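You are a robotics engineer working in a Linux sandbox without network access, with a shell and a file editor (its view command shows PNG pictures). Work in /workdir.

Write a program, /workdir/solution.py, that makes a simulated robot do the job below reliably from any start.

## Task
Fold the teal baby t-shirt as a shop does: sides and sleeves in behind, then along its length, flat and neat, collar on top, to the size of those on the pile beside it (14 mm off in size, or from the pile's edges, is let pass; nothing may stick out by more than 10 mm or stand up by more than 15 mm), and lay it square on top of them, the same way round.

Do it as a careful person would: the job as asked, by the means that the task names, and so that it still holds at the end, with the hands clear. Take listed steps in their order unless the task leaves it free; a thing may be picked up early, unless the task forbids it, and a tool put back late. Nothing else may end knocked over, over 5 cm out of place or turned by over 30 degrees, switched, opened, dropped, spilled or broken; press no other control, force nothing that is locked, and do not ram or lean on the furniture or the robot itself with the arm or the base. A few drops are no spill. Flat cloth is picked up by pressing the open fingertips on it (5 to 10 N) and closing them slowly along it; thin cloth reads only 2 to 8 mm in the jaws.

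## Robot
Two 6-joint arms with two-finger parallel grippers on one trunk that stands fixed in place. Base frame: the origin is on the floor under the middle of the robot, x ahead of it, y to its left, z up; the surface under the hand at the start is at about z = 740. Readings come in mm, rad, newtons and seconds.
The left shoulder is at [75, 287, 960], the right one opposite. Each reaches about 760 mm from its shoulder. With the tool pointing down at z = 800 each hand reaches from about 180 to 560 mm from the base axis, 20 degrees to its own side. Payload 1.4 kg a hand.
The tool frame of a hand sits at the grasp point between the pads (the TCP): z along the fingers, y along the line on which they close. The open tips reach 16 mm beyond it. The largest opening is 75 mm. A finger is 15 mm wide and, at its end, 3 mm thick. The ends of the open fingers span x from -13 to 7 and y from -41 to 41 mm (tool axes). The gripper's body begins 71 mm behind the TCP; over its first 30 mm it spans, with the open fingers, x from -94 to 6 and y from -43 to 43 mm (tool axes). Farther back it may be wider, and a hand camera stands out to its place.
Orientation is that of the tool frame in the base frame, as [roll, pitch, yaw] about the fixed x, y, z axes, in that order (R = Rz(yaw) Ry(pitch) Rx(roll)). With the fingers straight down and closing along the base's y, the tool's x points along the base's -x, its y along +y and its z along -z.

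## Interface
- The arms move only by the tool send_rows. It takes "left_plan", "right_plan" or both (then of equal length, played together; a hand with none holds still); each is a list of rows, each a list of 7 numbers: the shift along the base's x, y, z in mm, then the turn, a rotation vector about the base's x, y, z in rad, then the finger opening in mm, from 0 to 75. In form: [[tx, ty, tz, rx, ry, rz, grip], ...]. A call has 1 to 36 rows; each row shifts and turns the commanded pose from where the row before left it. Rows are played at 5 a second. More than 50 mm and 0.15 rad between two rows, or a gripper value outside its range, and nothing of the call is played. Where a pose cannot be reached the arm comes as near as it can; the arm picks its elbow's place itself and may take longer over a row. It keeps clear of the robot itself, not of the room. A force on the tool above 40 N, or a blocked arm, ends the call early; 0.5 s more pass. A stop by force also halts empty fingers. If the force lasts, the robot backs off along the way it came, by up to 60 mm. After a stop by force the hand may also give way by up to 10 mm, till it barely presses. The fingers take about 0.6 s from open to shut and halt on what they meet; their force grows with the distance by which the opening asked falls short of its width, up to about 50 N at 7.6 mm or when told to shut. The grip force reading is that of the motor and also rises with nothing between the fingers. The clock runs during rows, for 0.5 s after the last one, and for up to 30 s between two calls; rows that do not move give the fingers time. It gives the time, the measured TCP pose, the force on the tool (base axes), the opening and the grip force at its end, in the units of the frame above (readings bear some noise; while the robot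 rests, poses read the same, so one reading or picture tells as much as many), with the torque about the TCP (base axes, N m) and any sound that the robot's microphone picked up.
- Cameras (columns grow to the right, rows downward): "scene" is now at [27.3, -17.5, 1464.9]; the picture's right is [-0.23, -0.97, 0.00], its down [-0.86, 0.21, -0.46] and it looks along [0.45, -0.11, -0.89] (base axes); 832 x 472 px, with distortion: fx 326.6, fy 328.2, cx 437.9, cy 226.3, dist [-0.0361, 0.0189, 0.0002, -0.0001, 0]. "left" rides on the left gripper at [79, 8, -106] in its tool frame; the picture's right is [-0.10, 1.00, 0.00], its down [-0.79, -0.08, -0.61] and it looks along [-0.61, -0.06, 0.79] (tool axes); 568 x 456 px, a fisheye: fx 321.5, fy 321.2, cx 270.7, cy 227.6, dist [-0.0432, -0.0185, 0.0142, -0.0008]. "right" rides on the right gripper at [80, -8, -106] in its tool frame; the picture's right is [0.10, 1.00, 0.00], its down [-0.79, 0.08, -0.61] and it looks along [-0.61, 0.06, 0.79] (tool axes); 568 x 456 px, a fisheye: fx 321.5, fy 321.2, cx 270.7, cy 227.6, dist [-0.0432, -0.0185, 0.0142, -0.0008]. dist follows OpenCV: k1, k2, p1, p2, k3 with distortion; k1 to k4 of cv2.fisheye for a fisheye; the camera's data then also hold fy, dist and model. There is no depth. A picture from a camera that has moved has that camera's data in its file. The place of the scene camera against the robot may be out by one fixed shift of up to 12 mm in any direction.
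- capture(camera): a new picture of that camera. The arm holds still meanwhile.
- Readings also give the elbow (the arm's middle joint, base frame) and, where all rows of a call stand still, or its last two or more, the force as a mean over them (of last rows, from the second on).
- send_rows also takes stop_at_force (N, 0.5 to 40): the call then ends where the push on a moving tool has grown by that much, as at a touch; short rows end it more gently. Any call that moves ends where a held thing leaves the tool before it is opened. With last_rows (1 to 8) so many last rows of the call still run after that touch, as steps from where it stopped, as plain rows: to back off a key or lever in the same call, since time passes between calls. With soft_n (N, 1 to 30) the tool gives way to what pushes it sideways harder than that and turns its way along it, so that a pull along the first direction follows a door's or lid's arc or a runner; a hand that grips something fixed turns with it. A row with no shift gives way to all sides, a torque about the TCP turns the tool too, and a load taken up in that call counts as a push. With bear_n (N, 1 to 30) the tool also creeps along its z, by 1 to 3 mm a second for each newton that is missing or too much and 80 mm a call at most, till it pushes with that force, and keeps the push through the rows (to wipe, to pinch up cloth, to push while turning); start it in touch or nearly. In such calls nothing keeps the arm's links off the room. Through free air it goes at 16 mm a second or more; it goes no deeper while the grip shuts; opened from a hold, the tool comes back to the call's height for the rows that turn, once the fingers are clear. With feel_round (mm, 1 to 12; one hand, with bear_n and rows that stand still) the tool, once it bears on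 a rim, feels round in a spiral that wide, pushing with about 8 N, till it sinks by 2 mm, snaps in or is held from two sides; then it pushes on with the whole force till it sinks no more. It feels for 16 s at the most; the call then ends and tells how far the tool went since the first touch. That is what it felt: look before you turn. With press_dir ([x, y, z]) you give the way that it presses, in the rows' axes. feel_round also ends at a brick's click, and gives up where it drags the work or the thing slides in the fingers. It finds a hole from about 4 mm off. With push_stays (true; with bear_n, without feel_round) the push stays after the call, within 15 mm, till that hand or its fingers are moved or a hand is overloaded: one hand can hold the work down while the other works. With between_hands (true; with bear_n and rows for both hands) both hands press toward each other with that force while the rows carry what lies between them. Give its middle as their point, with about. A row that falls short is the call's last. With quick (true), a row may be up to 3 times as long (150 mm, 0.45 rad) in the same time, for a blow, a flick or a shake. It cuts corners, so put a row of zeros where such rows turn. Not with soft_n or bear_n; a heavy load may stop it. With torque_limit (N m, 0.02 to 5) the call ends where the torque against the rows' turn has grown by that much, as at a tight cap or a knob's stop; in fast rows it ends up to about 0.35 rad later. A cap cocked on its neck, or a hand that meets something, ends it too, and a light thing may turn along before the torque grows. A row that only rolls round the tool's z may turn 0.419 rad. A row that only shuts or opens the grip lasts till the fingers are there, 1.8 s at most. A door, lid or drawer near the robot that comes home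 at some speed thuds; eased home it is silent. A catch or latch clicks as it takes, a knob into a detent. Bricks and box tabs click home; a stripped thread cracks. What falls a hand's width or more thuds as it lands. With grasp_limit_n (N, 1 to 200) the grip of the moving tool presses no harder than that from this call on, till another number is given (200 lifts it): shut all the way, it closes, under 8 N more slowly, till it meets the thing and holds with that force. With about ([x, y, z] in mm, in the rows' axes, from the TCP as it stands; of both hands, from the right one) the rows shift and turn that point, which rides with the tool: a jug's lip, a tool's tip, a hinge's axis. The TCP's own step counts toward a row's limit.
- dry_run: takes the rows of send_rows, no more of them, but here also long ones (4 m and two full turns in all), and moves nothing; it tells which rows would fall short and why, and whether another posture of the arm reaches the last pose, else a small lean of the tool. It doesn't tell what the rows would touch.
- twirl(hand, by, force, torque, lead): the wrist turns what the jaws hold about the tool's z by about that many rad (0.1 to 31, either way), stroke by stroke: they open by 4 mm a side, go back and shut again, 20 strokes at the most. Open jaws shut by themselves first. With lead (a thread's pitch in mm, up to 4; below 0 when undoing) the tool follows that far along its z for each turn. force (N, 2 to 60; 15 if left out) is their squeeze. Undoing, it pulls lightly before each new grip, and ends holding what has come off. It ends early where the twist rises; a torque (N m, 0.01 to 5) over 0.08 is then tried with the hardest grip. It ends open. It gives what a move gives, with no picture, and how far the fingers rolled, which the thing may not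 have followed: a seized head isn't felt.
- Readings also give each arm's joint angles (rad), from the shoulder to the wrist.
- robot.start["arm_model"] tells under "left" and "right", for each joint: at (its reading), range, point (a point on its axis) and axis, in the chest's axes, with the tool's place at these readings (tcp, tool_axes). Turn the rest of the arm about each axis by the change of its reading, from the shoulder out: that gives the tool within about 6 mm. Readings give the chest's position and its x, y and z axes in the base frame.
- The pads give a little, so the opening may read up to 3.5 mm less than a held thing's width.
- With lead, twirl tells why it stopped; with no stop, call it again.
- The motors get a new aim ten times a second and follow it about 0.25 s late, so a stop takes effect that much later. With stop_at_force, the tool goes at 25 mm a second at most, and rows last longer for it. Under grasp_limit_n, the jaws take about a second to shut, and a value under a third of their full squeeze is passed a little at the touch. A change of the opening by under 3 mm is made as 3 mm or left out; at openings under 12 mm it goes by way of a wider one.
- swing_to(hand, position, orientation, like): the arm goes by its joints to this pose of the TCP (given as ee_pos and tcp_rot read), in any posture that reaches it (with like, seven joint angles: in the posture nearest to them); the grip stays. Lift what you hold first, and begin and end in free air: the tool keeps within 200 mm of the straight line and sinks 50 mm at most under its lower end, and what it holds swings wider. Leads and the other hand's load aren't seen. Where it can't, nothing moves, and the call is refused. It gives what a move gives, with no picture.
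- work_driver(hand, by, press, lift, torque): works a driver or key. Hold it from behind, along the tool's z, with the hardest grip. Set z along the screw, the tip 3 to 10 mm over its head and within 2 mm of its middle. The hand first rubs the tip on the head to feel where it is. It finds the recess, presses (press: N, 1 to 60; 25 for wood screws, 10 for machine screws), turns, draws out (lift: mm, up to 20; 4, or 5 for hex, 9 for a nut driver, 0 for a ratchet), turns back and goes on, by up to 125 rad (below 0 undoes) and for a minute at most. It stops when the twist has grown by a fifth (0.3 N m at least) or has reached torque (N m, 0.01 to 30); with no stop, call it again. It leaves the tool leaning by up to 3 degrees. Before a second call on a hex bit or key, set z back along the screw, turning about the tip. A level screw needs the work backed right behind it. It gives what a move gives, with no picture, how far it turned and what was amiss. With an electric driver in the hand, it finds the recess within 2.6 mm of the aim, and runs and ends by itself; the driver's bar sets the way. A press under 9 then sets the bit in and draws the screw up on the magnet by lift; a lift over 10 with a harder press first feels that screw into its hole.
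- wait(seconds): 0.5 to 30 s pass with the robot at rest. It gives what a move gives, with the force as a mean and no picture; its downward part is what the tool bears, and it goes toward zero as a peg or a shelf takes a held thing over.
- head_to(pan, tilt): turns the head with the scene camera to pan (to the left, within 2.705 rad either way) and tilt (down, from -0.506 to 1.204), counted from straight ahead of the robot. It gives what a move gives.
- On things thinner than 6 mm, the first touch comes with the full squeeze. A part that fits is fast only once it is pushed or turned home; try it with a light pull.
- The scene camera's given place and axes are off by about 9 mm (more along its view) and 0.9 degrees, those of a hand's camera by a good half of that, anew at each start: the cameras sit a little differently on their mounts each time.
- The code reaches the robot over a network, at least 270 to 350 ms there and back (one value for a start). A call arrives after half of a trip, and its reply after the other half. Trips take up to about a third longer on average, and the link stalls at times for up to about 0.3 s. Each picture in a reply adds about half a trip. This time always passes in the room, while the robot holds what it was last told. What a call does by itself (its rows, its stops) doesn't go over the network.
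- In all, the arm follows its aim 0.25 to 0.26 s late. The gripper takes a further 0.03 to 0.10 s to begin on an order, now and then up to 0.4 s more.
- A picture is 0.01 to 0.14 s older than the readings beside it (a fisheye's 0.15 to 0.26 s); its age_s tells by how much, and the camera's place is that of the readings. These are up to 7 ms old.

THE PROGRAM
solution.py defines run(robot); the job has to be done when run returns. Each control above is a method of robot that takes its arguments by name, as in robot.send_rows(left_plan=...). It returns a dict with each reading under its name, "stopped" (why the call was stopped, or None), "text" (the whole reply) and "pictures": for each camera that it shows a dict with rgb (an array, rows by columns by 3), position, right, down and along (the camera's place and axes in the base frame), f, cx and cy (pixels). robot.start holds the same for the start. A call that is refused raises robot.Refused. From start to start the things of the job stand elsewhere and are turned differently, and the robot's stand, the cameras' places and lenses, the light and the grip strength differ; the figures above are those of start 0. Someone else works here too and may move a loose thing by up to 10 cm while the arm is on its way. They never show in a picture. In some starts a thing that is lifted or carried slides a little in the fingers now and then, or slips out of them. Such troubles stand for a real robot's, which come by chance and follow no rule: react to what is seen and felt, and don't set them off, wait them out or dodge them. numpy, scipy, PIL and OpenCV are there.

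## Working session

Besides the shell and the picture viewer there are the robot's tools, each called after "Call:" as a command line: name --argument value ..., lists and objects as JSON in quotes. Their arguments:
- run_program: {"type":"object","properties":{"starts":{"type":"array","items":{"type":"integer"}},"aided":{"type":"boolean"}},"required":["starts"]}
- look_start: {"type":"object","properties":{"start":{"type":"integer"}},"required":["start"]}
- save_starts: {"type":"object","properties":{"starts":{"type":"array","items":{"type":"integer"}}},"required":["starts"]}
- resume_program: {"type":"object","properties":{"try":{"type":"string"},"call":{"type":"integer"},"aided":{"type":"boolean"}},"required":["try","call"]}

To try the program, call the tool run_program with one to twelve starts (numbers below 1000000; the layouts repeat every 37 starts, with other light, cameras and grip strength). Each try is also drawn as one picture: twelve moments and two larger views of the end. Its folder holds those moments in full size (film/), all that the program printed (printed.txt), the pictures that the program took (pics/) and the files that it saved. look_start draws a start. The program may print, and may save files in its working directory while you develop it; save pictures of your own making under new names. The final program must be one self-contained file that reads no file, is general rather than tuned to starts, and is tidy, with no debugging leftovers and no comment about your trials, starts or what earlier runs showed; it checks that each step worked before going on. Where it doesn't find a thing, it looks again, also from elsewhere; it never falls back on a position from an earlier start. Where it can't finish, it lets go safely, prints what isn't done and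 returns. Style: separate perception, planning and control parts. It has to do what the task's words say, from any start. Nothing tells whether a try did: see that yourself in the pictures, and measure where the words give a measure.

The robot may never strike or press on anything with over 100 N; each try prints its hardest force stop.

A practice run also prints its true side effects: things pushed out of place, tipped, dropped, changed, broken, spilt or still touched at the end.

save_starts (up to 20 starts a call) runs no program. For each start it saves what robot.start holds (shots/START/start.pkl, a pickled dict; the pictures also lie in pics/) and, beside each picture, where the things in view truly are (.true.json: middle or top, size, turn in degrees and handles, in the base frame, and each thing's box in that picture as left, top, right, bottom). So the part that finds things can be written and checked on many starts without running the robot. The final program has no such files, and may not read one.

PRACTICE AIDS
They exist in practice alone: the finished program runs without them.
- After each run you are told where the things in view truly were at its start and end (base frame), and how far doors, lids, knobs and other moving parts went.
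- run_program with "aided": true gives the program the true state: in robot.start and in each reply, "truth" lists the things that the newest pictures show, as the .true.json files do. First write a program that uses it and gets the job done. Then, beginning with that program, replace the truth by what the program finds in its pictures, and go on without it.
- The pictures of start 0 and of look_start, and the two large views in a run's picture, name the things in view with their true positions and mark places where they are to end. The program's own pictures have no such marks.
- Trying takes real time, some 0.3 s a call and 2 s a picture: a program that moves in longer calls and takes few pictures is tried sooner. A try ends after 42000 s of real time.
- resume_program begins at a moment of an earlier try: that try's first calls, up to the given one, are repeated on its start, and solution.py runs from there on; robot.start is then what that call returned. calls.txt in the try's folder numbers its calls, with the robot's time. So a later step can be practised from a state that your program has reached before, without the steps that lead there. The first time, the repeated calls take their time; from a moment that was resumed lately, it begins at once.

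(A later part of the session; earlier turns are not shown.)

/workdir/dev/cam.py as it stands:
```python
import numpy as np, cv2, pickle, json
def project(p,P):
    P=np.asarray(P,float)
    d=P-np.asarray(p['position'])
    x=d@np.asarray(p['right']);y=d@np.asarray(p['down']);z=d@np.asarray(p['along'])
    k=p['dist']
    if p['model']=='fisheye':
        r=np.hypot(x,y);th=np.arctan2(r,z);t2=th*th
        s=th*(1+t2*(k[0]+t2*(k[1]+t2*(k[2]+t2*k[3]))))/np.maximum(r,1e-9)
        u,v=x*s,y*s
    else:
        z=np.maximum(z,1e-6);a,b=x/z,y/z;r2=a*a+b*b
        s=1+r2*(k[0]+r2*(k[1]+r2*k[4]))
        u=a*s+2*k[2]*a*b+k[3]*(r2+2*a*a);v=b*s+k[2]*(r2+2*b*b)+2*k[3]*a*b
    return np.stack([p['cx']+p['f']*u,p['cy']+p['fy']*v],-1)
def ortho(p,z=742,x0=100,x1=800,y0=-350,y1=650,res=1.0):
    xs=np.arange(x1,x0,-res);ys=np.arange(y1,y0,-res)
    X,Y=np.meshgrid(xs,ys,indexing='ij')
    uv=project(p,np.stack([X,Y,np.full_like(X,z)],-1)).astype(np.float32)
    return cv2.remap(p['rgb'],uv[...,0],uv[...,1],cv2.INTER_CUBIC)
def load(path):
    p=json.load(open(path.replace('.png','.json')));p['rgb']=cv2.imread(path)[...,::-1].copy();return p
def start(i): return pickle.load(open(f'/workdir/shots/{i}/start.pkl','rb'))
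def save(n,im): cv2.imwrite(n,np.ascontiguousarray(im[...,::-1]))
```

Call:
run_program --starts '[222,223,224,225,226,227,228,229,230,231,232,233]' --aided false

```text
start 222: the program ran to its end; ended at 272 s after 123 calls; force stops 0; side effects: none; picture: runs/038_start222/film.png
truly, at the start (base frame, mm): teal baby t-shirt middle [453.0, -36.0, 742.0], its own corners (two of the hem, then the upper outer ends) [[268.0, -168.0, 742.0], [273.0, 101.0, 745.0], [544.0, 171.0, 743.0], [537.0, -247.0, 743.0]], the middle of its top edge [613.0, -39.0, 742.0], 100% lying open; larder left door middle [398.0, -525.0, 998.0], turned to 0.0 degrees (shut 0.0, open 98.0); folded yellow baby t-shirt middle [490.0, 307.0, 770.0], turned -97.0 degrees; folded white baby t-shirt middle [487.0, 304.0, 750.0], turned -100.0 degrees
truly, at the end (base frame, mm): teal baby t-shirt middle [486.0, 309.0, 791.0], its own corners (two of the hem, then the upper outer ends) [[566.0, 333.0, 788.0], [566.0, 257.0, 789.0], [507.0, 334.0, 793.0], [513.0, 269.0, 790.0]], the middle of its top edge [570.0, 296.0, 789.0], 29% lying open; folded yellow baby t-shirt middle [490.0, 307.0, 770.0], turned -97.0 degrees; folded white baby t-shirt middle [487.0, 304.0, 750.0], turned -100.0 degrees; larder left door middle [398.0, -525.0, 998.0], turned to 0.0 degrees (shut 0.0, open 98.0)
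truly, parts that move: larder left door turns from 0 (shut) to 98 (open) degrees: 0 at the start, 0 to 0 on the way, 0 at the end
The shirt measures 181 by 172 mm and is within 14 mm of the pile's edges.
The shirt is folded and lies on the pile.

start 223: the program ran to its end; ended at 302 s after 128 calls; force stops 1, the hardest at 42 N; side effects: none; picture: runs/038_start223/film.png
truly, at the start (base frame, mm): teal baby t-shirt middle [377.0, 37.0, 742.0], its own corners (two of the hem, then the upper outer ends) [[196.0, -100.0, 742.0], [193.0, 169.0, 745.0], [462.0, 247.0, 743.0], [467.0, -171.0, 743.0]], the middle of its top edge [537.0, 39.0, 742.0], 100% lying open; folded yellow baby t-shirt middle [379.0, 389.0, 770.0], turned -116.0 degrees; folded white baby t-shirt middle [377.0, 391.0, 750.0], turned -118.0 degrees; larder left door middle [348.0, -425.0, 998.0], turned to 0.0 degrees (shut 0.0, open 98.0)
truly, at the end (base frame, mm): teal baby t-shirt middle [382.0, 392.0, 791.0], its own corners (two of the hem, then the upper outer ends) [[458.0, 392.0, 788.0], [437.0, 329.0, 790.0], [419.0, 419.0, 795.0], [420.0, 367.0, 786.0]], the middle of its top edge [463.0, 349.0, 780.0], 29% lying open; folded yellow baby t-shirt middle [379.0, 389.0, 770.0], turned -116.0 degrees; larder left door middle [348.0, -425.0, 998.0], turned to 0.0 degrees (shut 0.0, open 98.0); folded white baby t-shirt middle [377.0, 391.0, 750.0], turned -118.0 degrees; food can middle [421.0, -530.0, 1115.0], turned -88.0 degrees
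truly, parts that move: larder left door turns from 0 (shut) to 98 (open) degrees: 0 at the start, 0 to 0 on the way, 0 at the end
The shirt measures 184 by 172 mm and is within 16 mm of the pile's edges.
Not done: matching the pile's size and edges (it lies on the pile, but more than 14 mm off).

start 224: the program ran to its end; ended at 304 s after 133 calls; force stops 0; side effects: none; picture: runs/038_start224/film.png
truly, at the start (base frame, mm): teal baby t-shirt middle [362.0, -51.0, 742.0], its own corners (two of the hem, then the upper outer ends) [[184.0, -192.0, 742.0], [175.0, 77.0, 745.0], [442.0, 161.0, 743.0], [456.0, -257.0, 743.0]], the middle of its top edge [522.0, -45.0, 742.0], 100% lying open; folded yellow baby t-shirt middle [388.0, 292.0, 770.0], turned -68.0 degrees; folded white baby t-shirt middle [383.0, 299.0, 750.0], turned -71.0 degrees; larder left door middle [298.0, -525.0, 998.0], turned to 0.0 degrees (shut 0.0, open 98.0)
truly, at the end (base frame, mm): teal baby t-shirt middle [377.0, 290.0, 792.0], its own corners (two of the hem, then the upper outer ends) [[433.0, 326.0, 789.0], [467.0, 265.0, 783.0], [378.0, 334.0, 799.0], [420.0, 256.0, 794.0]], the middle of its top edge [459.0, 326.0, 782.0], 29% lying open; folded yellow baby t-shirt middle [387.0, 292.0, 770.0], turned -68.0 degrees; folded white baby t-shirt middle [383.0, 299.0, 750.0], turned -71.0 degrees; larder left door middle [298.0, -525.0, 998.0], turned to 0.0 degrees (shut 0.0, open 98.0)
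truly, parts that move: larder left door turns from 0 (shut) to 98 (open) degrees: 0 at the start, 0 to 0 on the way, 0 at the end
The shirt measures 180 by 169 mm and is within 6 mm of the pile's edges.
The shirt is folded and lies on the pile.

start 225: the program ran to its end; ended at 283 s after 127 calls; force stops 0; side effects: none; picture: runs/038_start225/film.png
truly, at the start (base frame, mm): teal baby t-shirt middle [417.0, 7.0, 742.0], its own corners (two of the hem, then the upper outer ends) [[229.0, -121.0, 742.0], [240.0, 148.0, 745.0], [512.0, 212.0, 743.0], [496.0, -206.0, 743.0]], the middle of its top edge [577.0, 0.0, 742.0], 100% lying open; folded yellow baby t-shirt middle [378.0, 339.0, 770.0], turned -94.0 degrees; folded white baby t-shirt middle [374.0, 338.0, 750.0], turned -96.0 degrees; larder left door middle [348.0, -475.0, 998.0], turned to 0.0 degrees (shut 0.0, open 98.0)
truly, at the end (base frame, mm): teal baby t-shirt middle [374.0, 345.0, 791.0], its own corners (two of the hem, then the upper outer ends) [[451.0, 379.0, 793.0], [460.0, 316.0, 790.0], [396.0, 377.0, 794.0], [407.0, 299.0, 790.0]], the middle of its top edge [461.0, 332.0, 792.0], 29% lying open; folded yellow baby t-shirt middle [378.0, 339.0, 770.0], turned -94.0 degrees; folded white baby t-shirt middle [374.0, 338.0, 750.0], turned -96.0 degrees; larder left door middle [348.0, -475.0, 998.0], turned to 0.0 degrees (shut 0.0, open 98.0)
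truly, parts that move: larder left door turns from 0 (shut) to 98 (open) degrees: 0 at the start, 0 to 0 on the way, 0 at the end
The shirt measures 186 by 175 mm and is within 15 mm of the pile's edges.
Not done: matching the pile's size and edges (it lies on the pile, but more than 14 mm off).

start 226: the program ran to its end; ended at 272 s after 127 calls; force stops 0; side effects: none; picture: runs/038_start226/film.png
truly, at the start (base frame, mm): teal baby t-shirt middle [396.0, -8.0, 742.0], its own corners (two of the hem, then the upper outer ends) [[230.0, -163.0, 742.0], [199.0, 105.0, 745.0], [458.0, 210.0, 743.0], [507.0, -205.0, 743.0]], the middle of its top edge [555.0, 11.0, 742.0], 100% lying open; folded yellow baby t-shirt middle [350.0, 312.0, 770.0], turned -74.0 degrees; folded white baby t-shirt middle [346.0, 320.0, 750.0], turned -76.0 degrees; larder left door middle [348.0, -475.0, 998.0], turned to 0.0 degrees (shut 0.0, open 98.0)
truly, at the end (base frame, mm): teal baby t-shirt middle [344.0, 318.0, 791.0], its own corners (two of the hem, then the upper outer ends) [[404.0, 383.0, 788.0], [427.0, 321.0, 789.0], [363.0, 357.0, 795.0], [388.0, 298.0, 789.0]], the middle of its top edge [432.0, 339.0, 787.0], 30% lying open; folded yellow baby t-shirt middle [350.0, 312.0, 770.0], turned -73.0 degrees; folded white baby t-shirt middle [346.0, 320.0, 750.0], turned -76.0 degrees; larder left door middle [348.0, -475.0, 998.0], turned to 0.0 degrees (shut 0.0, open 98.0)
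truly, parts that move: larder left door turns from 0 (shut) to 98 (open) degrees: 0 at the start, 0 to 0 on the way, 0 at the end
The shirt measures 181 by 178 mm and is within 16 mm of the pile's edges.
Not done: matching the pile's size and edges (it lies on the pile, but more than 14 mm off).

start 227: the program ran to its end; ended at 300 s after 135 calls; force stops 0; side effects: none; picture: runs/038_start227/film.png
truly, at the start (base frame, mm): teal baby t-shirt middle [533.0, 102.0, 742.0], its own corners (two of the hem, then the upper outer ends) [[343.0, -22.0, 742.0], [359.0, 246.0, 745.0], [632.0, 305.0, 743.0], [608.0, -112.0, 743.0]], the middle of its top edge [693.0, 93.0, 742.0], 100% lying open; folded yellow baby t-shirt middle [510.0, 472.0, 770.0], turned -78.0 degrees; folded white baby t-shirt middle [507.0, 480.0, 750.0], turned -80.0 degrees; larder left door middle [448.0, -375.0, 998.0], turned to 0.0 degrees (shut 0.0, open 98.0)
truly, at the end (base frame, mm): teal baby t-shirt middle [500.0, 465.0, 791.0], its own corners (two of the hem, then the upper outer ends) [[569.0, 504.0, 786.0], [579.0, 450.0, 787.0], [521.0, 501.0, 796.0], [535.0, 420.0, 789.0]], the middle of its top edge [587.0, 480.0, 782.0], 28% lying open; larder left door middle [448.0, -375.0, 998.0], turned to 0.0 degrees (shut 0.0, open 98.0); folded yellow baby t-shirt middle [510.0, 472.0, 770.0], turned -78.0 degrees; folded white baby t-shirt middle [507.0, 481.0, 750.0], turned -80.0 degrees
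truly, parts that move: larder left door turns from 0 (shut) to 98 (open) degrees: 0 at the start, 0 to 0 on the way, 0 at the end
The shirt measures 180 by 163 mm and is within 8 mm of the pile's edges.
The shirt is folded and lies on the pile.

start 228: the program ran to its end; ended at 268 s after 119 calls; force stops 0; side effects: none; picture: runs/038_start228/film.png
truly, at the start (base frame, mm): teal baby t-shirt middle [424.0, 41.0, 742.0], its own corners (two of the hem, then the upper outer ends) [[240.0, -92.0, 742.0], [243.0, 178.0, 745.0], [514.0, 249.0, 743.0], [509.0, -169.0, 743.0]], the middle of its top edge [584.0, 39.0, 742.0], 100% lying open; folded yellow baby t-shirt middle [418.0, 396.0, 770.0], turned -58.0 degrees; folded white baby t-shirt middle [412.0, 398.0, 750.0], turned -60.0 degrees; larder left door middle [348.0, -425.0, 998.0], turned to 0.0 degrees (shut 0.0, open 98.0)
truly, at the end (base frame, mm): teal baby t-shirt middle [416.0, 389.0, 790.0], its own corners (two of the hem, then the upper outer ends) [[454.0, 480.0, 783.0], [500.0, 389.0, 789.0], [425.0, 434.0, 792.0], [461.0, 369.0, 789.0]], the middle of its top edge [492.0, 435.0, 782.0], 30% lying open; larder left door middle [348.0, -425.0, 998.0], turned to 0.0 degrees (shut 0.0, open 98.0); folded yellow baby t-shirt middle [418.0, 397.0, 770.0], turned -58.0 degrees; folded white baby t-shirt middle [412.0, 398.0, 750.0], turned -60.0 degrees
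truly, parts that move: larder left door turns from 0 (shut) to 98 (open) degrees: 0 at the start, 0 to 0 on the way, 0 at the end
The shirt measures 183 by 172 mm and is within 16 mm of the pile's edges.
Not done: matching the pile's size and edges (it lies on the pile, but more than 14 mm off).

start 229: the program ran to its end; ended at 256 s after 117 calls; force stops 0; side effects: none; picture: runs/038_start229/film.png
truly, at the start (base frame, mm): teal baby t-shirt middle [437.0, 53.0, 742.0], its own corners (two of the hem, then the upper outer ends) [[263.0, -92.0, 742.0], [247.0, 177.0, 744.0], [512.0, 267.0, 743.0], [536.0, -151.0, 743.0]], the middle of its top edge [597.0, 62.0, 742.0], 100% lying open; folded yellow baby t-shirt middle [384.0, 423.0, 770.0], turned -92.0 degrees; folded white baby t-shirt middle [381.0, 423.0, 750.0], turned -95.0 degrees; larder left door middle [348.0, -425.0, 998.0], turned to 0.0 degrees (shut 0.0, open 98.0)
truly, at the end (base frame, mm): teal baby t-shirt middle [379.0, 419.0, 793.0], its own corners (two of the hem, then the upper outer ends) [[449.0, 437.0, 789.0], [446.0, 369.0, 789.0], [411.0, 456.0, 798.0], [404.0, 371.0, 797.0]], the middle of its top edge [466.0, 411.0, 782.0], 28% lying open; folded yellow baby t-shirt middle [384.0, 423.0, 770.0], turned -92.0 degrees; larder left door middle [348.0, -425.0, 998.0], turned to 0.0 degrees (shut 0.0, open 98.0); folded white baby t-shirt middle [381.0, 423.0, 750.0], turned -95.0 degrees
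truly, parts that move: larder left door turns from 0 (shut) to 98 (open) degrees: 0 at the start, 0 to 0 on the way, 0 at the end
The shirt measures 176 by 162 mm and is within 6 mm of the pile's edges.
The shirt is folded and lies on the pile.

start 230: the program ran to its end; ended at 271 s after 119 calls; force stops 0; side effects: none; picture: runs/038_start230/film.png
truly, at the start (base frame, mm): teal baby t-shirt middle [411.0, 52.0, 742.0], its own corners (two of the hem, then the upper outer ends) [[229.0, -84.0, 742.0], [228.0, 185.0, 745.0], [497.0, 261.0, 743.0], [499.0, -157.0, 743.0]], the middle of its top edge [571.0, 53.0, 742.0], 100% lying open; folded yellow baby t-shirt middle [362.0, 410.0, 770.0], turned -87.0 degrees; folded white baby t-shirt middle [359.0, 414.0, 750.0], turned -90.0 degrees; larder left door middle [348.0, -425.0, 998.0], turned to 0.0 degrees (shut 0.0, open 98.0)
truly, at the end (base frame, mm): teal baby t-shirt middle [355.0, 412.0, 791.0], its own corners (two of the hem, then the upper outer ends) [[427.0, 455.0, 790.0], [429.0, 375.0, 793.0], [384.0, 452.0, 796.0], [379.0, 376.0, 786.0]], the middle of its top edge [445.0, 409.0, 782.0], 28% lying open; folded yellow baby t-shirt middle [362.0, 410.0, 770.0], turned -87.0 degrees; larder left door middle [348.0, -425.0, 998.0], turned to 0.0 degrees (shut 0.0, open 98.0); folded white baby t-shirt middle [359.0, 414.0, 750.0], turned -90.0 degrees
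truly, parts that move: larder left door turns from 0 (shut) to 98 (open) degrees: 0 at the start, 0 to 0 on the way, 0 at the end
The shirt measures 175 by 170 mm and is within 10 mm of the pile's edges.
The shirt is folded and lies on the pile.

start 231: the program ran to its end; ended at 312 s after 131 calls; force stops 0; side effects: none; picture: runs/038_start231/film.png
truly, at the start (base frame, mm): teal baby t-shirt middle [362.0, 3.0, 742.0], its own corners (two of the hem, then the upper outer ends) [[191.0, -146.0, 742.0], [169.0, 122.0, 745.0], [432.0, 219.0, 743.0], [466.0, -198.0, 743.0]], the middle of its top edge [522.0, 17.0, 742.0], 100% lying open; folded yellow baby t-shirt middle [413.0, 351.0, 770.0], turned -62.0 degrees; folded white baby t-shirt middle [408.0, 356.0, 750.0], turned -64.0 degrees; larder left door middle [298.0, -475.0, 998.0], turned to 0.0 degrees (shut 0.0, open 98.0)
truly, at the end (base frame, mm): teal baby t-shirt middle [408.0, 353.0, 792.0], its own corners (two of the hem, then the upper outer ends) [[466.0, 400.0, 791.0], [497.0, 351.0, 789.0], [400.0, 400.0, 799.0], [461.0, 336.0, 789.0]], the middle of its top edge [487.0, 392.0, 783.0], 28% lying open; folded yellow baby t-shirt middle [412.0, 353.0, 770.0], turned -62.0 degrees; larder left door middle [298.0, -475.0, 998.0], turned to 0.0 degrees (shut 0.0, open 98.0); folded white baby t-shirt middle [406.0, 357.0, 750.0], turned -64.0 degrees
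truly, parts that move: larder left door turns from 0 (shut) to 98 (open) degrees: 0 at the start, 0 to 0 on the way, 0 at the end
The shirt measures 182 by 159 mm and is within 16 mm of the pile's edges.
Not done: matching the pile's size and edges (it lies on the pile, but more than 14 mm off).

start 232: the program ran to its end; ended at 288 s after 127 calls; force stops 0; side effects: none; picture: runs/038_start232/film.png
truly, at the start (base frame, mm): teal baby t-shirt middle [418.0, 49.0, 742.0], its own corners (two of the hem, then the upper outer ends) [[230.0, -79.0, 742.0], [241.0, 190.0, 745.0], [513.0, 254.0, 743.0], [497.0, -164.0, 743.0]], the middle of its top edge [578.0, 42.0, 742.0], 100% lying open; larder left door middle [348.0, -425.0, 998.0], turned to 0.0 degrees (shut 0.0, open 98.0); folded yellow baby t-shirt middle [335.0, 402.0, 770.0], turned -75.0 degrees; folded white baby t-shirt middle [332.0, 410.0, 750.0], turned -78.0 degrees
truly, at the end (base frame, mm): teal baby t-shirt middle [328.0, 404.0, 791.0], its own corners (two of the hem, then the upper outer ends) [[390.0, 455.0, 788.0], [411.0, 391.0, 790.0], [342.0, 447.0, 796.0], [385.0, 388.0, 790.0]], the middle of its top edge [415.0, 422.0, 783.0], 28% lying open; folded yellow baby t-shirt middle [335.0, 402.0, 770.0], turned -75.0 degrees; folded white baby t-shirt middle [332.0, 410.0, 750.0], turned -78.0 degrees; larder left door middle [348.0, -425.0, 998.0], turned to 0.0 degrees (shut 0.0, open 98.0)
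truly, parts that move: larder left door turns from 0 (shut) to 98 (open) degrees: 0 at the start, 0 to 0 on the way, 0 at the end
The shirt measures 181 by 172 mm and is within 13 mm of the pile's edges.
The shirt is folded and lies on the pile.

start 233: the program ran to its end; ended at 308 s after 129 calls; force stops 0; side effects: none; picture: runs/038_start233/film.png
truly, at the start (base frame, mm): teal baby t-shirt middle [364.0, -22.0, 742.0], its own corners (two of the hem, then the upper outer ends) [[175.0, -148.0, 742.0], [188.0, 121.0, 745.0], [461.0, 183.0, 743.0], [441.0, -235.0, 743.0]], the middle of its top edge [524.0, -30.0, 742.0], 100% lying open; folded yellow baby t-shirt middle [304.0, 364.0, 770.0], turned -104.0 degrees; folded white baby t-shirt middle [301.0, 360.0, 750.0], turned -106.0 degrees; larder left door middle [298.0, -475.0, 998.0], turned to -0.0 degrees (shut 0.0, open 98.0)
truly, at the end (base frame, mm): teal baby t-shirt middle [297.0, 363.0, 792.0], its own corners (two of the hem, then the upper outer ends) [[376.0, 394.0, 782.0], [355.0, 324.0, 790.0], [324.0, 383.0, 798.0], [324.0, 323.0, 789.0]], the middle of its top edge [384.0, 334.0, 782.0], 30% lying open; folded yellow baby t-shirt middle [304.0, 364.0, 770.0], turned -104.0 degrees; folded white baby t-shirt middle [301.0, 360.0, 750.0], turned -106.0 degrees; larder left door middle [298.0, -475.0, 998.0], turned to -0.0 degrees (shut 0.0, open 98.0)
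truly, parts that move: larder left door turns from 0 (shut) to 98 (open) degrees: -0 at the start, -0 to -0 on the way, -0 at the end
The shirt measures 179 by 173 mm and is within 7 mm of the pile's edges.
The shirt is folded and lies on the pile.
```

```bash
cd /workdir/dev; ls ../runs/038_start225/ ../runs/038_start225/film; ls ../runs/038_start225/pics | grep png | tr '\n' ' '; cat ../runs/038_start225/pics/$(ls ../runs/038_start225/pics | grep left.json | tail -1); echo; head -5 ../runs/038_start225/calls.txt | cut -c1-300; cat show.py
```

```text
../runs/038_start225/:
calls.txt
film
film.png
pics
printed.txt
solution.py

../runs/038_start225/film:
00_0s.png
01_35s.png
02_63s.png
03_87s.png
04_105s.png
05_120s.png
06_153s.png
07_169s.png
08_197s.png
09_234s.png
10_252s.png
11_283s.png
000_left.png 000_right.png 000_scene.png 003_scene.png 004_scene.png 006_left.png 009_left.png 011_left.png 014_left.png 016_left.png 019_left.png 021_left.png 025_right.png 028_right.png 030_right.png 033_right.png 035_right.png 038_right.png 040_right.png 043_scene.png 044_scene.png 050_scene.png 051_scene.png 054_scene.png 061_scene.png 064_scene.png 068_scene.png 069_scene.png 072_scene.png 084_scene.png 087_scene.png 090_scene.png 091_scene.png 093_scene.png 100_scene.png 103_scene.png 105_scene.png 106_scene.png 107_scene.png 113_scene.png 115_scene.png 122_scene.png 124_scene.png 126_scene.png 148_left.png {"position": [274.3, 355.4, 1094.0], "right": [0.155, 0.9876, -0.0249], "down": [0.7831, -0.1074, 0.6126], "along": [0.6022, -0.1145, -0.79], "f": 321.5, "cx": 270.7, "cy": 227.6, "fy": 321.2, "dist": [-0.0432, -0.0185, 0.0142, -0.0008], "model": "fisheye", "age_s": 0.178}
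1 1.6 s head_to
2 4.1 s send_rows
3 4.5 s capture
4 5.7 s capture
5 9.8 s send_rows
"""show.py RUN PATTERN [starts] : mosaics of snapshots"""
import sys,glob
from cam import *
def snaps(run,s,pat): return sorted(glob.glob(f'/workdir/runs/{run}_start{s}/snap_*{pat}*.pkl'))
def L(f): return pickle.load(open(f,'rb'))
def teal(x):
    for t in x.get('truth') or []:
        if 'teal' in t['name']: return t
def gam(im,g=.75): return (255*(im/255.)**g).astype(np.uint8)
def lab(im,t):
    im=np.ascontiguousarray(im);cv2.putText(im,t,(3,14),0,.5,(255,255,255),1,cv2.LINE_AA);return im
def top(f,w=300,h=420,res=1.2,c=None,z=745):
    x=L(f);c=c if c is not None else teal(x)['centre']
    return lab(gam(ortho(x['pic'],z,c[0]-h/2-10,c[0]+h/2-10,c[1]-w/2,c[1]+w/2,res)),f.split('start',1)[1].replace('/snap','')[:-10])
def hand(f,crop=(90,400,110,470),s=1):
    im=L(f)['pic']['rgb'][::-1,::-1][crop[0]:crop[1],crop[2]:crop[3]]
    return lab(gam(cv2.resize(im,None,fx=s,fy=s,interpolation=cv2.INTER_AREA)),f.split('start',1)[1].replace('/snap','')[:-4])
def mosaic(rows,name='/workdir/dev/m.png'):
    H=[max(i.shape[0] for i in r) for r in rows if r];rows=[r for r in rows if r];W=max(sum(i.shape[1] for i in r) for r in rows)
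    M=np.zeros((sum(H),W,3),np.uint8);y=0
    for r,h in zip(rows,H):
        x=0
        for i in r: M[y:y+i.shape[0],x:x+i.shape[1]]=i;x+=i.shape[1]
        y+=h
    save(name,M)
def near(f,c=None,r=80,size=256):
    x=L(f);t=teal(x);c=np.array(c if c is not None else t['centre'],float);px=project(x['pic'],c[None])[0].astype(int)
    im=np.pad(x['pic']['rgb'],((r,r),(r,r),(0,0)))[px[1]:px[1]+2*r,px[0]:px[0]+2*r]
    if 'scene' not in f: im=im[::-1,::-1]
    return lab(gam(cv2.resize(im,(size,size),interpolation=cv2.INTER_CUBIC)),f.split('start',1)[1].replace('/snap','')[:-4]+(' %d'%t['top_z'] if t else ''))
```

Call:
save_starts --starts '[222,223,224,225,226,227,228,229,230,231,232,233]'

```text
shots/222: start.pkl, pics/000_scene.true.json, pics/000_right.true.json, pics/000_left.true.json
shots/223: start.pkl, pics/000_scene.true.json, pics/000_right.true.json, pics/000_left.true.json
shots/224: start.pkl, pics/000_scene.true.json, pics/000_right.true.json, pics/000_left.true.json
shots/225: start.pkl, pics/000_scene.true.json, pics/000_right.true.json, pics/000_left.true.json
shots/226: start.pkl, pics/000_scene.true.json, pics/000_right.true.json, pics/000_left.true.json
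shots/227: start.pkl, pics/000_scene.true.json, pics/000_right.true.json, pics/000_left.true.json
shots/228: start.pkl, pics/000_scene.true.json, pics/000_right.true.json, pics/000_left.true.json
shots/229: start.pkl, pics/000_scene.true.json, pics/000_right.true.json, pics/000_left.true.json
shots/230: start.pkl, pics/000_scene.true.json, pics/000_right.true.json, pics/000_left.true.json
shots/231: start.pkl, pics/000_scene.true.json, pics/000_right.true.json, pics/000_left.true.json
shots/232: start.pkl, pics/000_scene.true.json, pics/000_right.true.json, pics/000_left.true.json
shots/233: start.pkl, pics/000_scene.true.json, pics/000_right.true.json, pics/000_left.true.json
```

```bash
cd /workdir/dev; cat cam.py | head -30; cat ../runs/038_start225/calls.txt | tail -70 | awk '{printf "%s:%s:%s ",$1,$2,substr($4,1,3)}'; echo; head -c 600 ../runs/038_start225/printed.txt
```

```text
import numpy as np, cv2, pickle, json
def project(p,P):
    P=np.asarray(P,float)
    d=P-np.asarray(p['position'])
    x=d@np.asarray(p['right']);y=d@np.asarray(p['down']);z=d@np.asarray(p['along'])
    k=p['dist']
    if p['model']=='fisheye':
        r=np.hypot(x,y);th=np.arctan2(r,z);t2=th*th
        s=th*(1+t2*(k[0]+t2*(k[1]+t2*(k[2]+t2*k[3]))))/np.maximum(r,1e-9)
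        u,v=x*s,y*s
    else:
        z=np.maximum(z,1e-6);a,b=x/z,y/z;r2=a*a+b*b
        s=1+r2*(k[0]+r2*(k[1]+r2*k[4]))
        u=a*s+2*k[2]*a*b+k[3]*(r2+2*a*a);v=b*s+k[2]*(r2+2*b*b)+2*k[3]*a*b
    return np.stack([p['cx']+p['f']*u,p['cy']+p['fy']*v],-1)
def ortho(p,z=742,x0=100,x1=800,y0=-350,y1=650,res=1.0):
    xs=np.arange(x1,x0,-res);ys=np.arange(y1,y0,-res)
    X,Y=np.meshgrid(xs,ys,indexing='ij')
    uv=project(p,np.stack([X,Y,np.full_like(X,z)],-1)).astype(np.float32)
    return cv2.remap(p['rgb'],uv[...,0],uv[...,1],cv2.INTER_CUBIC)
def load(path):
    p=json.load(open(path.replace('.png','.json')));p['rgb']=cv2.imread(path)[...,::-1].copy();return p
def start(i): return pickle.load(open(f'/workdir/shots/{i}/start.pkl','rb'))
def save(n,im): cv2.imwrite(n,np.ascontiguousarray(im[...,::-1]))
58:122.8:sen 59:127.6:sen 60:131.1:sen 61:134.2:sen 62:135.7:sen 63:137.4:sen 64:141.1:sen 65:144.2:sen 66:144.6:cap 67:153.2:sen 68:153.5:cap 69:155.8:sen 70:161.3:sen 71:161.7:cap 72:162.5:cap 73:168.5:sen 74:168.8:cap 75:170.9:sen 76:174.1:sen 77:176.8:sen 78:179.8:sen 79:181.9:sen 80:182.2:cap 81:186.3:sen 82:187.5:sen 83:187.9:cap 84:195.0:sen 85:195.4:cap 86:196.1:cap 87:196.8:cap 88:201.3:sen 89:206.6:sen 90:207.8:sen 91:210.8:sen 92:211.2:cap 93:215.0:sen 94:215.3:cap 95:217.6:sen 96:221.3:sen 97:225.2:sen 98:227.5:sen 99:231.2:sen 100:231.5:cap 101:233.9:sen 102:234.2:cap 103:239.0:sen 104:239.4:cap 105:242.5:sen 106:244.9:sen 107:246.2:sen 108:248.4:sen 109:250.8:sen 110:252.1:sen 111:254.3:sen 112:256.8:sen 113:258.0:sen 114:260.2:sen 115:262.6:sen 116:263.9:sen 117:265.8:sen 118:268.2:sen 119:269.5:sen 120:271.4:sen 121:273.9:sen 122:275.2:sen 123:277.5:sen 124:277.8:cap 125:280.1:sen 126:281.5:sen 127:282.9:sen 
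The shirt measures 186 by 175 mm and is within 15 mm of the pile's edges.
Not done: matching the pile's size and edges (it lies on the pile, but more than 14 mm off).
```

```bash
cd /workdir/dev; ls; wc -l *.py | tail -80; cat d_plan.py
```

```text
a_geom.py
all.sh
b_see.py
c_kin.py
cal.pkl
cal.py
cal2.pkl
cal2.py
cal3.py
cal4.pkl
cal4.py
cal5.pkl
cal5.py
cal6.py
cal7.pkl
cal7.py
cal8.py
cam.py
clean.py
d_plan.py
e1.py
e2.py
e3.py
e4.py
e5.py
e6.py
e7.py
e_ctl.py
ed.py
fake.py
fit3.py
fit4.py
fitcol.py
fitcol2.py
fres.py
j_job.py
kin.py
layouts.json
lg.sh
lib.py
m.png
m1.png
m2.png
mk.sh
old10
old11
old12
old13
old2
old3
old4
old5
old6
old7
old8
old9
old_c_kin12.py
old_d_plan12.py
old_exp11.py
old_exp12.py
old_exp8.py
old_exp9.py
r1.sh
s10.py
s11.py
s12.py
s13.py
s14.py
s15.py
s16.py
s17.py
s2.py
s3.py
s4.py
s5.py
s6.py
s7.py
s8.py
s9.py
show.py
six.py
st.py
summ.py
t.py
t10.py
t11.py
t12.py
t13.py
t14.py
t15.py
t16.py
t17.py
t18.py
t19.py
t2.py
t20.py
t21.py
t22.py
t23.py
t24.py
t25.py
t26.py
t27.py
t28.py
t29.py
t3.py
t30.py
t31.py
t32.py
t33.py
t34.py
t35.py
t4.py
t5.py
t6.py
t7.py
t8.py
t9.py
v.py
x_cal.py
x_exp.py
x_pin.py
x_probe.py
x_probe2.py
x_res.py
x_turn.py
z_dbg.py
z_lay.py
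z_var.py
    35 fit4.py
    45 fitcol.py
    55 fitcol2.py
     8 fres.py
   295 j_job.py
    30 kin.py
    13 lib.py
   168 old_c_kin12.py
    62 old_d_plan12.py
   359 old_exp11.py
   359 old_exp12.py
   302 old_exp8.py
   348 old_exp9.py
     6 s10.py
    10 s11.py
    14 s12.py
    10 s13.py
    11 s14.py
     8 s15.py
     7 s16.py
     9 s17.py
    17 s2.py
    10 s3.py
    33 s4.py
     9 s5.py
    12 s6.py
    14 s7.py
     8 s8.py
     7 s9.py
    30 show.py
    46 six.py
    17 st.py
    13 summ.py
     9 t.py
    17 t10.py
    14 t11.py
    26 t12.py
    13 t13.py
    14 t14.py
    17 t15.py
    22 t16.py
    12 t17.py
     6 t18.py
    14 t19.py
    13 t2.py
    23 t20.py
    30 t21.py
    19 t22.py
    24 t23.py
     9 t24.py
    24 t25.py
    10 t26.py
    31 t27.py
    26 t28.py
    25 t29.py
    17 t3.py
    13 t30.py
    38 t31.py
    29 t32.py
    21 t33.py
    24 t34.py
    24 t35.py
    18 t4.py
    11 t5.py
     8 t6.py
    14 t7.py
    17 t8.py
    15 t9.py
     9 v.py
    23 x_cal.py
   359 x_exp.py
   394 x_pin.py
    38 x_probe.py
    52 x_probe2.py
    19 x_res.py
    43 x_turn.py
    47 z_dbg.py
     3 z_lay.py
    11 z_var.py
  6122 total


# --------------------------------------------------------------------------------------- planning: the cloth

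PARK = {"left": Pose([265, 420, 965], [30 * DEG, 0, 0], 40), "right": Pose([198, -220, 985], [0, 12 * DEG, 0], 40)}
CREASE = np.array([70.0, 74.0])  # from the shirt's middle to a side fold, near the hem and near the shoulder
CREASE_AT = (50.0, 280.0)
CUFF_HOLD, CORNER_HOLD = np.array([252.0, 184.0]), np.array([26.0, 117.0])
HEM_HOLD = 15.0  # in from the sides, where the hands hold the hem
HEM_GOAL = 324.0  # along the shirt, where the hem is laid
HEM_LEFT = 11.0  # how far to the left of the other half the hem is to lie, for the roll shifts it back
NEAREST_HEM = 246.0
TOLERANCE = 14.0  # in size, and from the pile's edges
PILE_GAP = 27.0  # between the pile and the folded shirt beside it
BALANCE = -12.0  # of the folded shirt, from its middle
LANDING = 5.0  # along the pile, where the roll is aimed
LEANING_ON = 10.0  # degrees by which the hand leans on in the roll, against the drag of the shirt's thick end
HELD_GOAL = Frame((4.5, -3), -2 * DEG)  # how the shirt is to lie on the pile while held: it settles from there
# The way on which the folded shirt's right edge is rolled over: first from the foot of the pile, then from its right
# edge; leftward and up, in shares of the width that hangs from the hand, and the hand's tilt in degrees.
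RISING = np.array([(-0.88, 0.47, 2), (-0.53, 0.71, -14), (-0.06, 0.81, -28), (0.26, 0.91, -38)])
SINKING = np.array([(0.38, 0.73, -44), (0.58, 0.73, -49), (0.77, 0.62, -53), (0.885, 0.45, -56), (0.96, 0.28, -58),
                    (0.985, 0.125, -58)])
TRAIL = 6.0
PATS = (35, 38), (35, -38), (-55, -38), (-25, 40), (-56, 42), (-67, 46)

# bite: of the inner fingertip from the rim; gap: of the outer one; thick: the cloth under the lower one;
# holds: the least reading of a good pinch; force: with which the fingertips press.
Cloth = namedtuple("Cloth", "bite gap thick holds force")
SINGLE, HEM = Cloth(18, 9, 1.5, 1.0, 6), Cloth(21, 12, 1.5, 1.3, 6)
# Ways to scoop up the folded shirt's edge, each for the case that the one before has missed a layer.
# depth: how much of the edge gets into the jaws; by the rest of the bite the shirt is pushed away.
Scoop = namedtuple("Scoop", "cloth tilt depth")
SCOOPS = (Scoop(Cloth(42, 10, 0, 5.6, 6), 25, 27), Scoop(Cloth(47, 10, 0, 5.6, 6), 20, 31),
          Scoop(Cloth(50, 10, 0, 4.5, 6), 17, 35))

# Poses from which a hand looks at the flat shirt: along it, to the hand's side, up; yaw, lean and tilt in degrees.
LOOKOUTS = ((30, 170, 90, -45, 0, 0), (60, 130, 90, -90, 0, -35), (170, 160, 100, -90, 5, 0), (110, 70, 80, 0, 0, -45),
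            (0, 60, 110, -10, -5, 0), (40, -20, 75, 10, -5, 0), (10, -160, 100, 45, 0, 0))


def plan_lookout(room, hand, poses, frame, lookout):
    """The path of one hand to a lookout while the other stays, or None if there is no room for it."""
    u, v, height, *angles = np.multiply(lookout, [1, SIDE[hand], 1, SIDE[hand], 1, SIDE[hand]])
    goal = Pose(at_height(frame.world([u + max(265 - frame.origin[0], 0), v]), height), np.multiply(angles, DEG), 60)
    path = plan_moves(room, {hand: Move(poses[hand], goal, free_goal=(0.3, 0.3, 0.3), roam=45.0)}, still=poses)[hand]
    spare = room.spare_along({hand: path, other(hand): [poses[other(hand)]] * len(path)})
    return path if (spare > np.minimum(spare[:, :1], 0) - 4).all() else None


class Grab:
    """A pinch of an edge: the inner fingertip presses on the spot, the outer one sweeps in from beyond the rim."""

    def __init__(self, spot, inward, angles, outline, cloth):
        self.spot, self.cloth = np.array(spot, float), cloth
        self.sense = np.sign(closing_line(angles) @ inward)
        self.yaw, self.lean, self.tilt = angles[0], angles[1], self.sense * angles[2]
        self.inward = level(self.sense * closing_line(angles))
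        self.opening = 20.0
        while self.opening < min((cloth.bite + 28) / np.cos(self.tilt), 70) and not self.spans_rim(outline):
            self.opening += 1

    def spans_rim(self, outline):
        """Whether the outer fingertip comes down clear of the cloth, over all its width."""
        outer = self.spot - (self.opening + 1.5) * np.cos(self.tilt) * self.inward[:2]
        return all(cv2.pointPolygonTest(outline.astype(np.float32), outer + beside * heading(self.yaw), True)
                   <= -self.cloth.gap for beside in (-6, 0, 6))

    def closing(self):
        low = self.cloth.thick + 4 * abs(np.sin(self.lean))
        return [Pose(at_height(self.spot, low + (grip / 2 + 2) * abs(np.sin(self.tilt)))
                     - self.inward * (grip / 2 + 1.5 + 0.1 * (self.opening - grip)) * np.cos(self.tilt),
                     [self.yaw, self.lean, self.sense * self.tilt], grip)
                for grip in np.linspace(self.opening, 0, int(self.opening / 5.2) + 1)]

    def letting_go(self, pose):
        """From a pinch that has missed, back up to where the next one begins."""
        start = self.closing()[0]
        return [pose.toward(start, 0.4).moved(8 * UP), start.moved(12 * UP), start.moved(20 * UP)]

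    def bite_deeper(self):
        self.spot += 5 * self.inward[:2]
        self.opening = min(self.opening + 5, 75)
        self.tilt -= 3 * DEG * (self.cloth is SINGLE)


def reflect(point, a, b):
    along, d = unit(np.subtract(b, a)), np.subtract(point, a)
    return a + 2 * (d @ along) * along - d


def fold_way(here, flat, goal, height, fullness=1.6):
    """The way of a held edge over its fold line, from here on: short of taut, so that the rest is not dragged."""
    s = np.linspace(-1, 1, 81)[:, None]
    power = np.where(s < 0, 1.4, fullness)
    way = flat + (s + 1) / 2 * (goal - flat) + height * (1 - abs(s) ** power) ** (1 / power) * UP
    return np.vstack([here, way[np.argmin(np.linalg.norm(way - here, axis=1)) + 3:]])


def side_holds(side, shape):
    """Where the hands hold one side of the shirt: at the cuff and near the hem, as far as these still lie out."""
    k, holds = SIDE[side], {}
    for hand, uv, part in ((side, CUFF_HOLD, shape[:, 0] > 150), (other(side), CORNER_HOLD, shape[:, 0] < 50)):
        outermost = max(shape[part], key=lambda point: k * point[1])
        if cv2.pointPolygonTest(shape.astype(np.float32), uv * [1, k], True) > 5:
            holds[hand] = uv * [1, k]
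        elif k * outermost[1] > 105:
            holds[hand] = outermost - [0, k * SINGLE.bite]
    return holds


def side_moves(side, frame, holds, crease, held=None):
    """The hands take one side over the crease: from where they hold it, or else from where they should."""
    k, moves = SIDE[side], {}
    for hand, uv in holds.items():
        end = reflect(uv, *np.transpose([CREASE_AT, k * crease]))
        flat = at_height(frame.world(uv), 0)
        goal = at_height(frame.world(end), 16 + 3 * (hand != side or side == "right"))
        yaw, turn = (20 * DEG, 0.15) if hand == side else (25 * DEG, 0.35)
        start = held[hand] if held else Pose(flat, [frame.angle + k * yaw, 0, 0], 0)
        moves[hand] = Move(start, Pose(goal, [2 * frame.angle - start.angles[0], 0, k * 18 * DEG], 0),
                           (0, 0, 0) if held else (turn, 0.35, 0), (turn, 0.4, 0.3), sweep=0 if held else 17 * k,
                           way=fold_way(start.tip, flat, goal, 0.42 * np.linalg.norm(uv - end)),
                           yawing=sorted((-k * 40 * DEG, k * np.pi)))
    return moves


def tightening_moves(side, before, frame, excess, held):
    """The held side follows the shirt along its length, and is drawn on by twice what its crease lies too far out.
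    Where an arm hides the crease, that is taken to lie a little too far out."""
    excess, moves = np.nan_to_num(excess, nan=5 if side == "right" else 1) + 2, {}
    for hand, pose in held.items():
        pull = np.clip(excess[int(hand == side)], -2, 12)
        shift = frame.turned([(before.local(pose.tip) - frame.local(pose.tip))[0], -2 * SIDE[side] * pull])
        moves[hand] = Move(pose, pose.moved(level(shift)), free_goal=(0.1, 0.2, 0.15))
    return moves


def hem_angles(hand, frame, tilt):
    """A hand at the hem closes along the shirt and leans in from its own side. tilt: the nearer finger lower."""
    return np.array([frame.angle - SIDE[hand] * 90 * DEG, 30 * DEG, SIDE[hand] * tilt * DEG])


def hem_holds(shape):
    """Where the hands hold the corners of the hem."""
    holds, (u, v) = {}, shape.T
    for hand, k in SIDE.items():
        across = np.median(k * v[(abs(u.min() + 45 - u) < 15) & (k * v > 30)]) - HEM_HOLD
        holds[hand] = np.array([u[abs(k * v - across) < 5].min() + HEM.bite, k * across])
    return holds


def hem_stances(frame, holds):
    poses = {h: Pose(at_height(frame.world(uv), 0), hem_angles(h, frame, 4), 0) for h, uv in holds.items()}
    return {h: Move(p, p, (0.12, 0.12, 0), (0.12, 0.12, 0), sweep=-18 * SIDE[h]) for h, p in poses.items()}


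def hem_lifts(frame, held, holds, back):
    """The held hem goes up, and so far back toward the robot."""
    moves = {}
    for hand, uv in holds.items():
        start, top = held[hand], at_height(frame.world(uv + [-back, 2 * SIDE[hand]]), 124)
        moves[hand] = Move(start, Pose(top, hem_angles(hand, frame, 0), 0), free_goal=(0.15, 0.2, 0.3),
                           way=[start.tip, start.tip + 25 * UP, top])
    return moves


def hem_lays(frame, held, holds, leftward):
    """The held hem goes over on an arch and comes down below the collar, so far to the left."""
    moves, radius = {}, HEM_GOAL / 2 - HEM.bite
    for hand, (u, v) in holds.items():
        spot = np.array([HEM_GOAL - u, v + 4 * SIDE[hand] + leftward])
        goal = Pose(at_height(frame.world(spot), 29), hem_angles(hand, frame, -15), 0)
        way = fold_way(held[hand].tip, at_height(frame.world(spot - [2 * radius, 0]), 0), goal.tip, 0.9 * radius)
        moves[hand] = Move(held[hand], goal, free_goal=(0.15, 0.2, 0.4), way=way)
    return moves


def pressing_track(spot, yaw, shift=(0, 0), opening=72):
    """Both fingertips stay on the cloth, so the hand keeps its angles. The soft arm trails its aim, which goes on."""
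    goal = spot + level(np.add(shift, TRAIL * unit(shift)))
    return Track([spot, goal], [(yaw, 0, 0)] * 2, [(0.4, 0, 0), (0, 0.3, 0)], opening)


def hem_too_near(room, frame):
    """By how much the open shirt has to go away from the robot, as far as the wall behind it allows."""
    return min(NEAREST_HEM, room.far - 395) - frame.world([[0, 70], [0, -70]])[:, 0].min()


def drawing_tracks(frame, distance):
    """The hands draw the open shirt along by its shoulders."""
    return {hand: pressing_track(at_height(frame.world([290, k * 85]), 5), frame.angle, distance * frame.u)
            for hand, k in SIDE.items()}


def beside(pile):
    return Frame(pile.world([LANDING, -PILE_SIZE[1] - PILE_GAP]), pile.angle)


def sliding_track(packet, goal):
    """Two fingertips take the folded shirt to its goal. The last stretch runs to the left, so that the soft arm trails
    its aim in a known way."""
    spot, turn = np.array([BALANCE, 0]), 1.065 * (goal.angle - packet.angle)
    way = [packet.world(spot), goal.world(spot - [0, 45]), goal.world(spot + [0, TRAIL])]
    angles = [(goal.angle - share * turn, 0, 0) for share in (1, 0.1, 0)]
    return Track([at_height(xy, 5) for xy in way], angles, [(0.15, 0, 0), (0, 0.3, 0)], 72)


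def side_hold(shape, scoop):
    """Where the hand holds the folded shirt: at its right edge, where it balances."""
    return np.array([BALANCE, shape[abs(shape[:, 0] - BALANCE) < 12, 1].min() + scoop.cloth.bite])


def plan_roll(room, poses, packet, shape, pile, scoop):
    """The folded shirt's right edge is rolled over to the pile's left edge. Its other edge stays on the table until
    the shirt leans, which keeps the folds shut, and slides onto the pile while the hand bears most of the weight.
    The shirt turns with the hand's lean, so an arm that is short of room rather tilts the hand less."""
    half = PILE_SIZE[1] / 2
    hanging = half + np.ptp(shape[abs(shape[:, 0] - BALANCE) < 30, 1]) / 2 + 4 - scoop.depth
    v, z = np.vstack([RISING[:, :2] * hanging - [half + 15, PILE_TOP], SINKING[:, :2] * hanging - [half, 0]]).T
    astray = np.interp(v, (-105, 20), (1, 0))[:, None] * beside(pile).local(packet.origin)
    places = pile.world(np.column_stack([np.full_like(v, LANDING + BALANCE), v]) + astray)
    way = ([at_height(packet.world(side_hold(shape, scoop) + [0, on]), up) for on, up in ((0, 4), (3, 24))]
           + [at_height(xy, PILE_TOP + up) for xy, up in zip(places, z)])
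    tilts = np.concatenate([[scoop.tilt, scoop.tilt - 6], RISING[:, 2], SINKING[:, 2]])[:, None]
    early, late = np.interp(tilts, (-28, scoop.tilt), (0, 1)), np.interp(tilts, (-58, -44), (1, 0))
    middle, tilted = 1 - early - late, np.interp(tilts, (-49, 0), (1, 0))
    angles = ((pile.angle + early * (packet.angle - pile.angle)) * [1, 0, 0]
              + (tilts * UP + [0, 21, 0] - early * [0, LEANING_ON, 0]) * DEG)
    changes = [[0, 18, 0] - early * [0, 3, 0], early * [7, 2, 0], early * [0, 1.5, 0], early * [0, 0, 2],
               tilted * [0, 0, 10], middle * [6, 0, 0], late * [12, -9, 0], late * [0, 0, 8], late * [2, 2.5, 0]]
    track = Track(way, angles, [np.multiply(change, DEG) for change in changes], 0, sweep=-0.65 * scoop.cloth.bite)
    return plan_moves(room, {"left": track}, 26, 53, poses, 24)["left"]


def squaring_move(held, goal, lying):
    """The held edge goes to where it belongs, and draws the shirt after it. It cannot push it to the right.
    lying: how the shirt lies in the frame of its goal."""
    hold = goal.local(held.tip)
    shift = np.clip(1.1 * (lying.local(hold) - hold), (-25, -2), (25, 30))
    end = Pose(held.tip + level(goal.turned(shift)), held.angles - [np.clip(1.2 * lying.angle, -0.25, 0.06), 0, 0], 0)
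    lift = (12 + np.clip(shift[1], 0, 18)) * UP
    return Move(held, end, free_goal=(0.03, 0.1, 0.2), way=[held.tip, held.tip + lift, end.tip + lift, end.tip])


def overview_move(start, pile):
    """To where the hand's camera looks down on the pile: for a distant one, from farther back."""
    back = max(np.linalg.norm(pile.origin - SHOULDER["left"][:2]) - 440, 0)
    goal = Pose(at_height(pile.world([-25 - back, 0]), 225), [pile.angle, back / 400, 0], 0)
    return Move(start, goal, free_goal=(0.1, 0.2, 0.05), roam=45.0)


def release_moves(grab, pose, opening, out):
    """The jaws open without lifting the cloth's edge, then sweep outward over it and rise."""
    across = grab.sense * pose.axes[:, 1]
    outward = unit(level(across))
    opens = [pose.moved(-across * (grip - 4) / 2 + outward * shift, grip)
             for grip, shift in ((0.55 * opening, 0.18 * opening), (opening, 0.4 * opening))]
    way = [opens[-1].tip + a * outward + b * UP for a, b in ((0, 0), (0.75 * out, 3), (out, 14), (out - 6, 42))]
    return opens, Move(opens[-1], Pose(way[-1], pose.angles * [1, 1, 0.7], opening), free_goal=(0.1, 0.3, 0.5), way=way)
```

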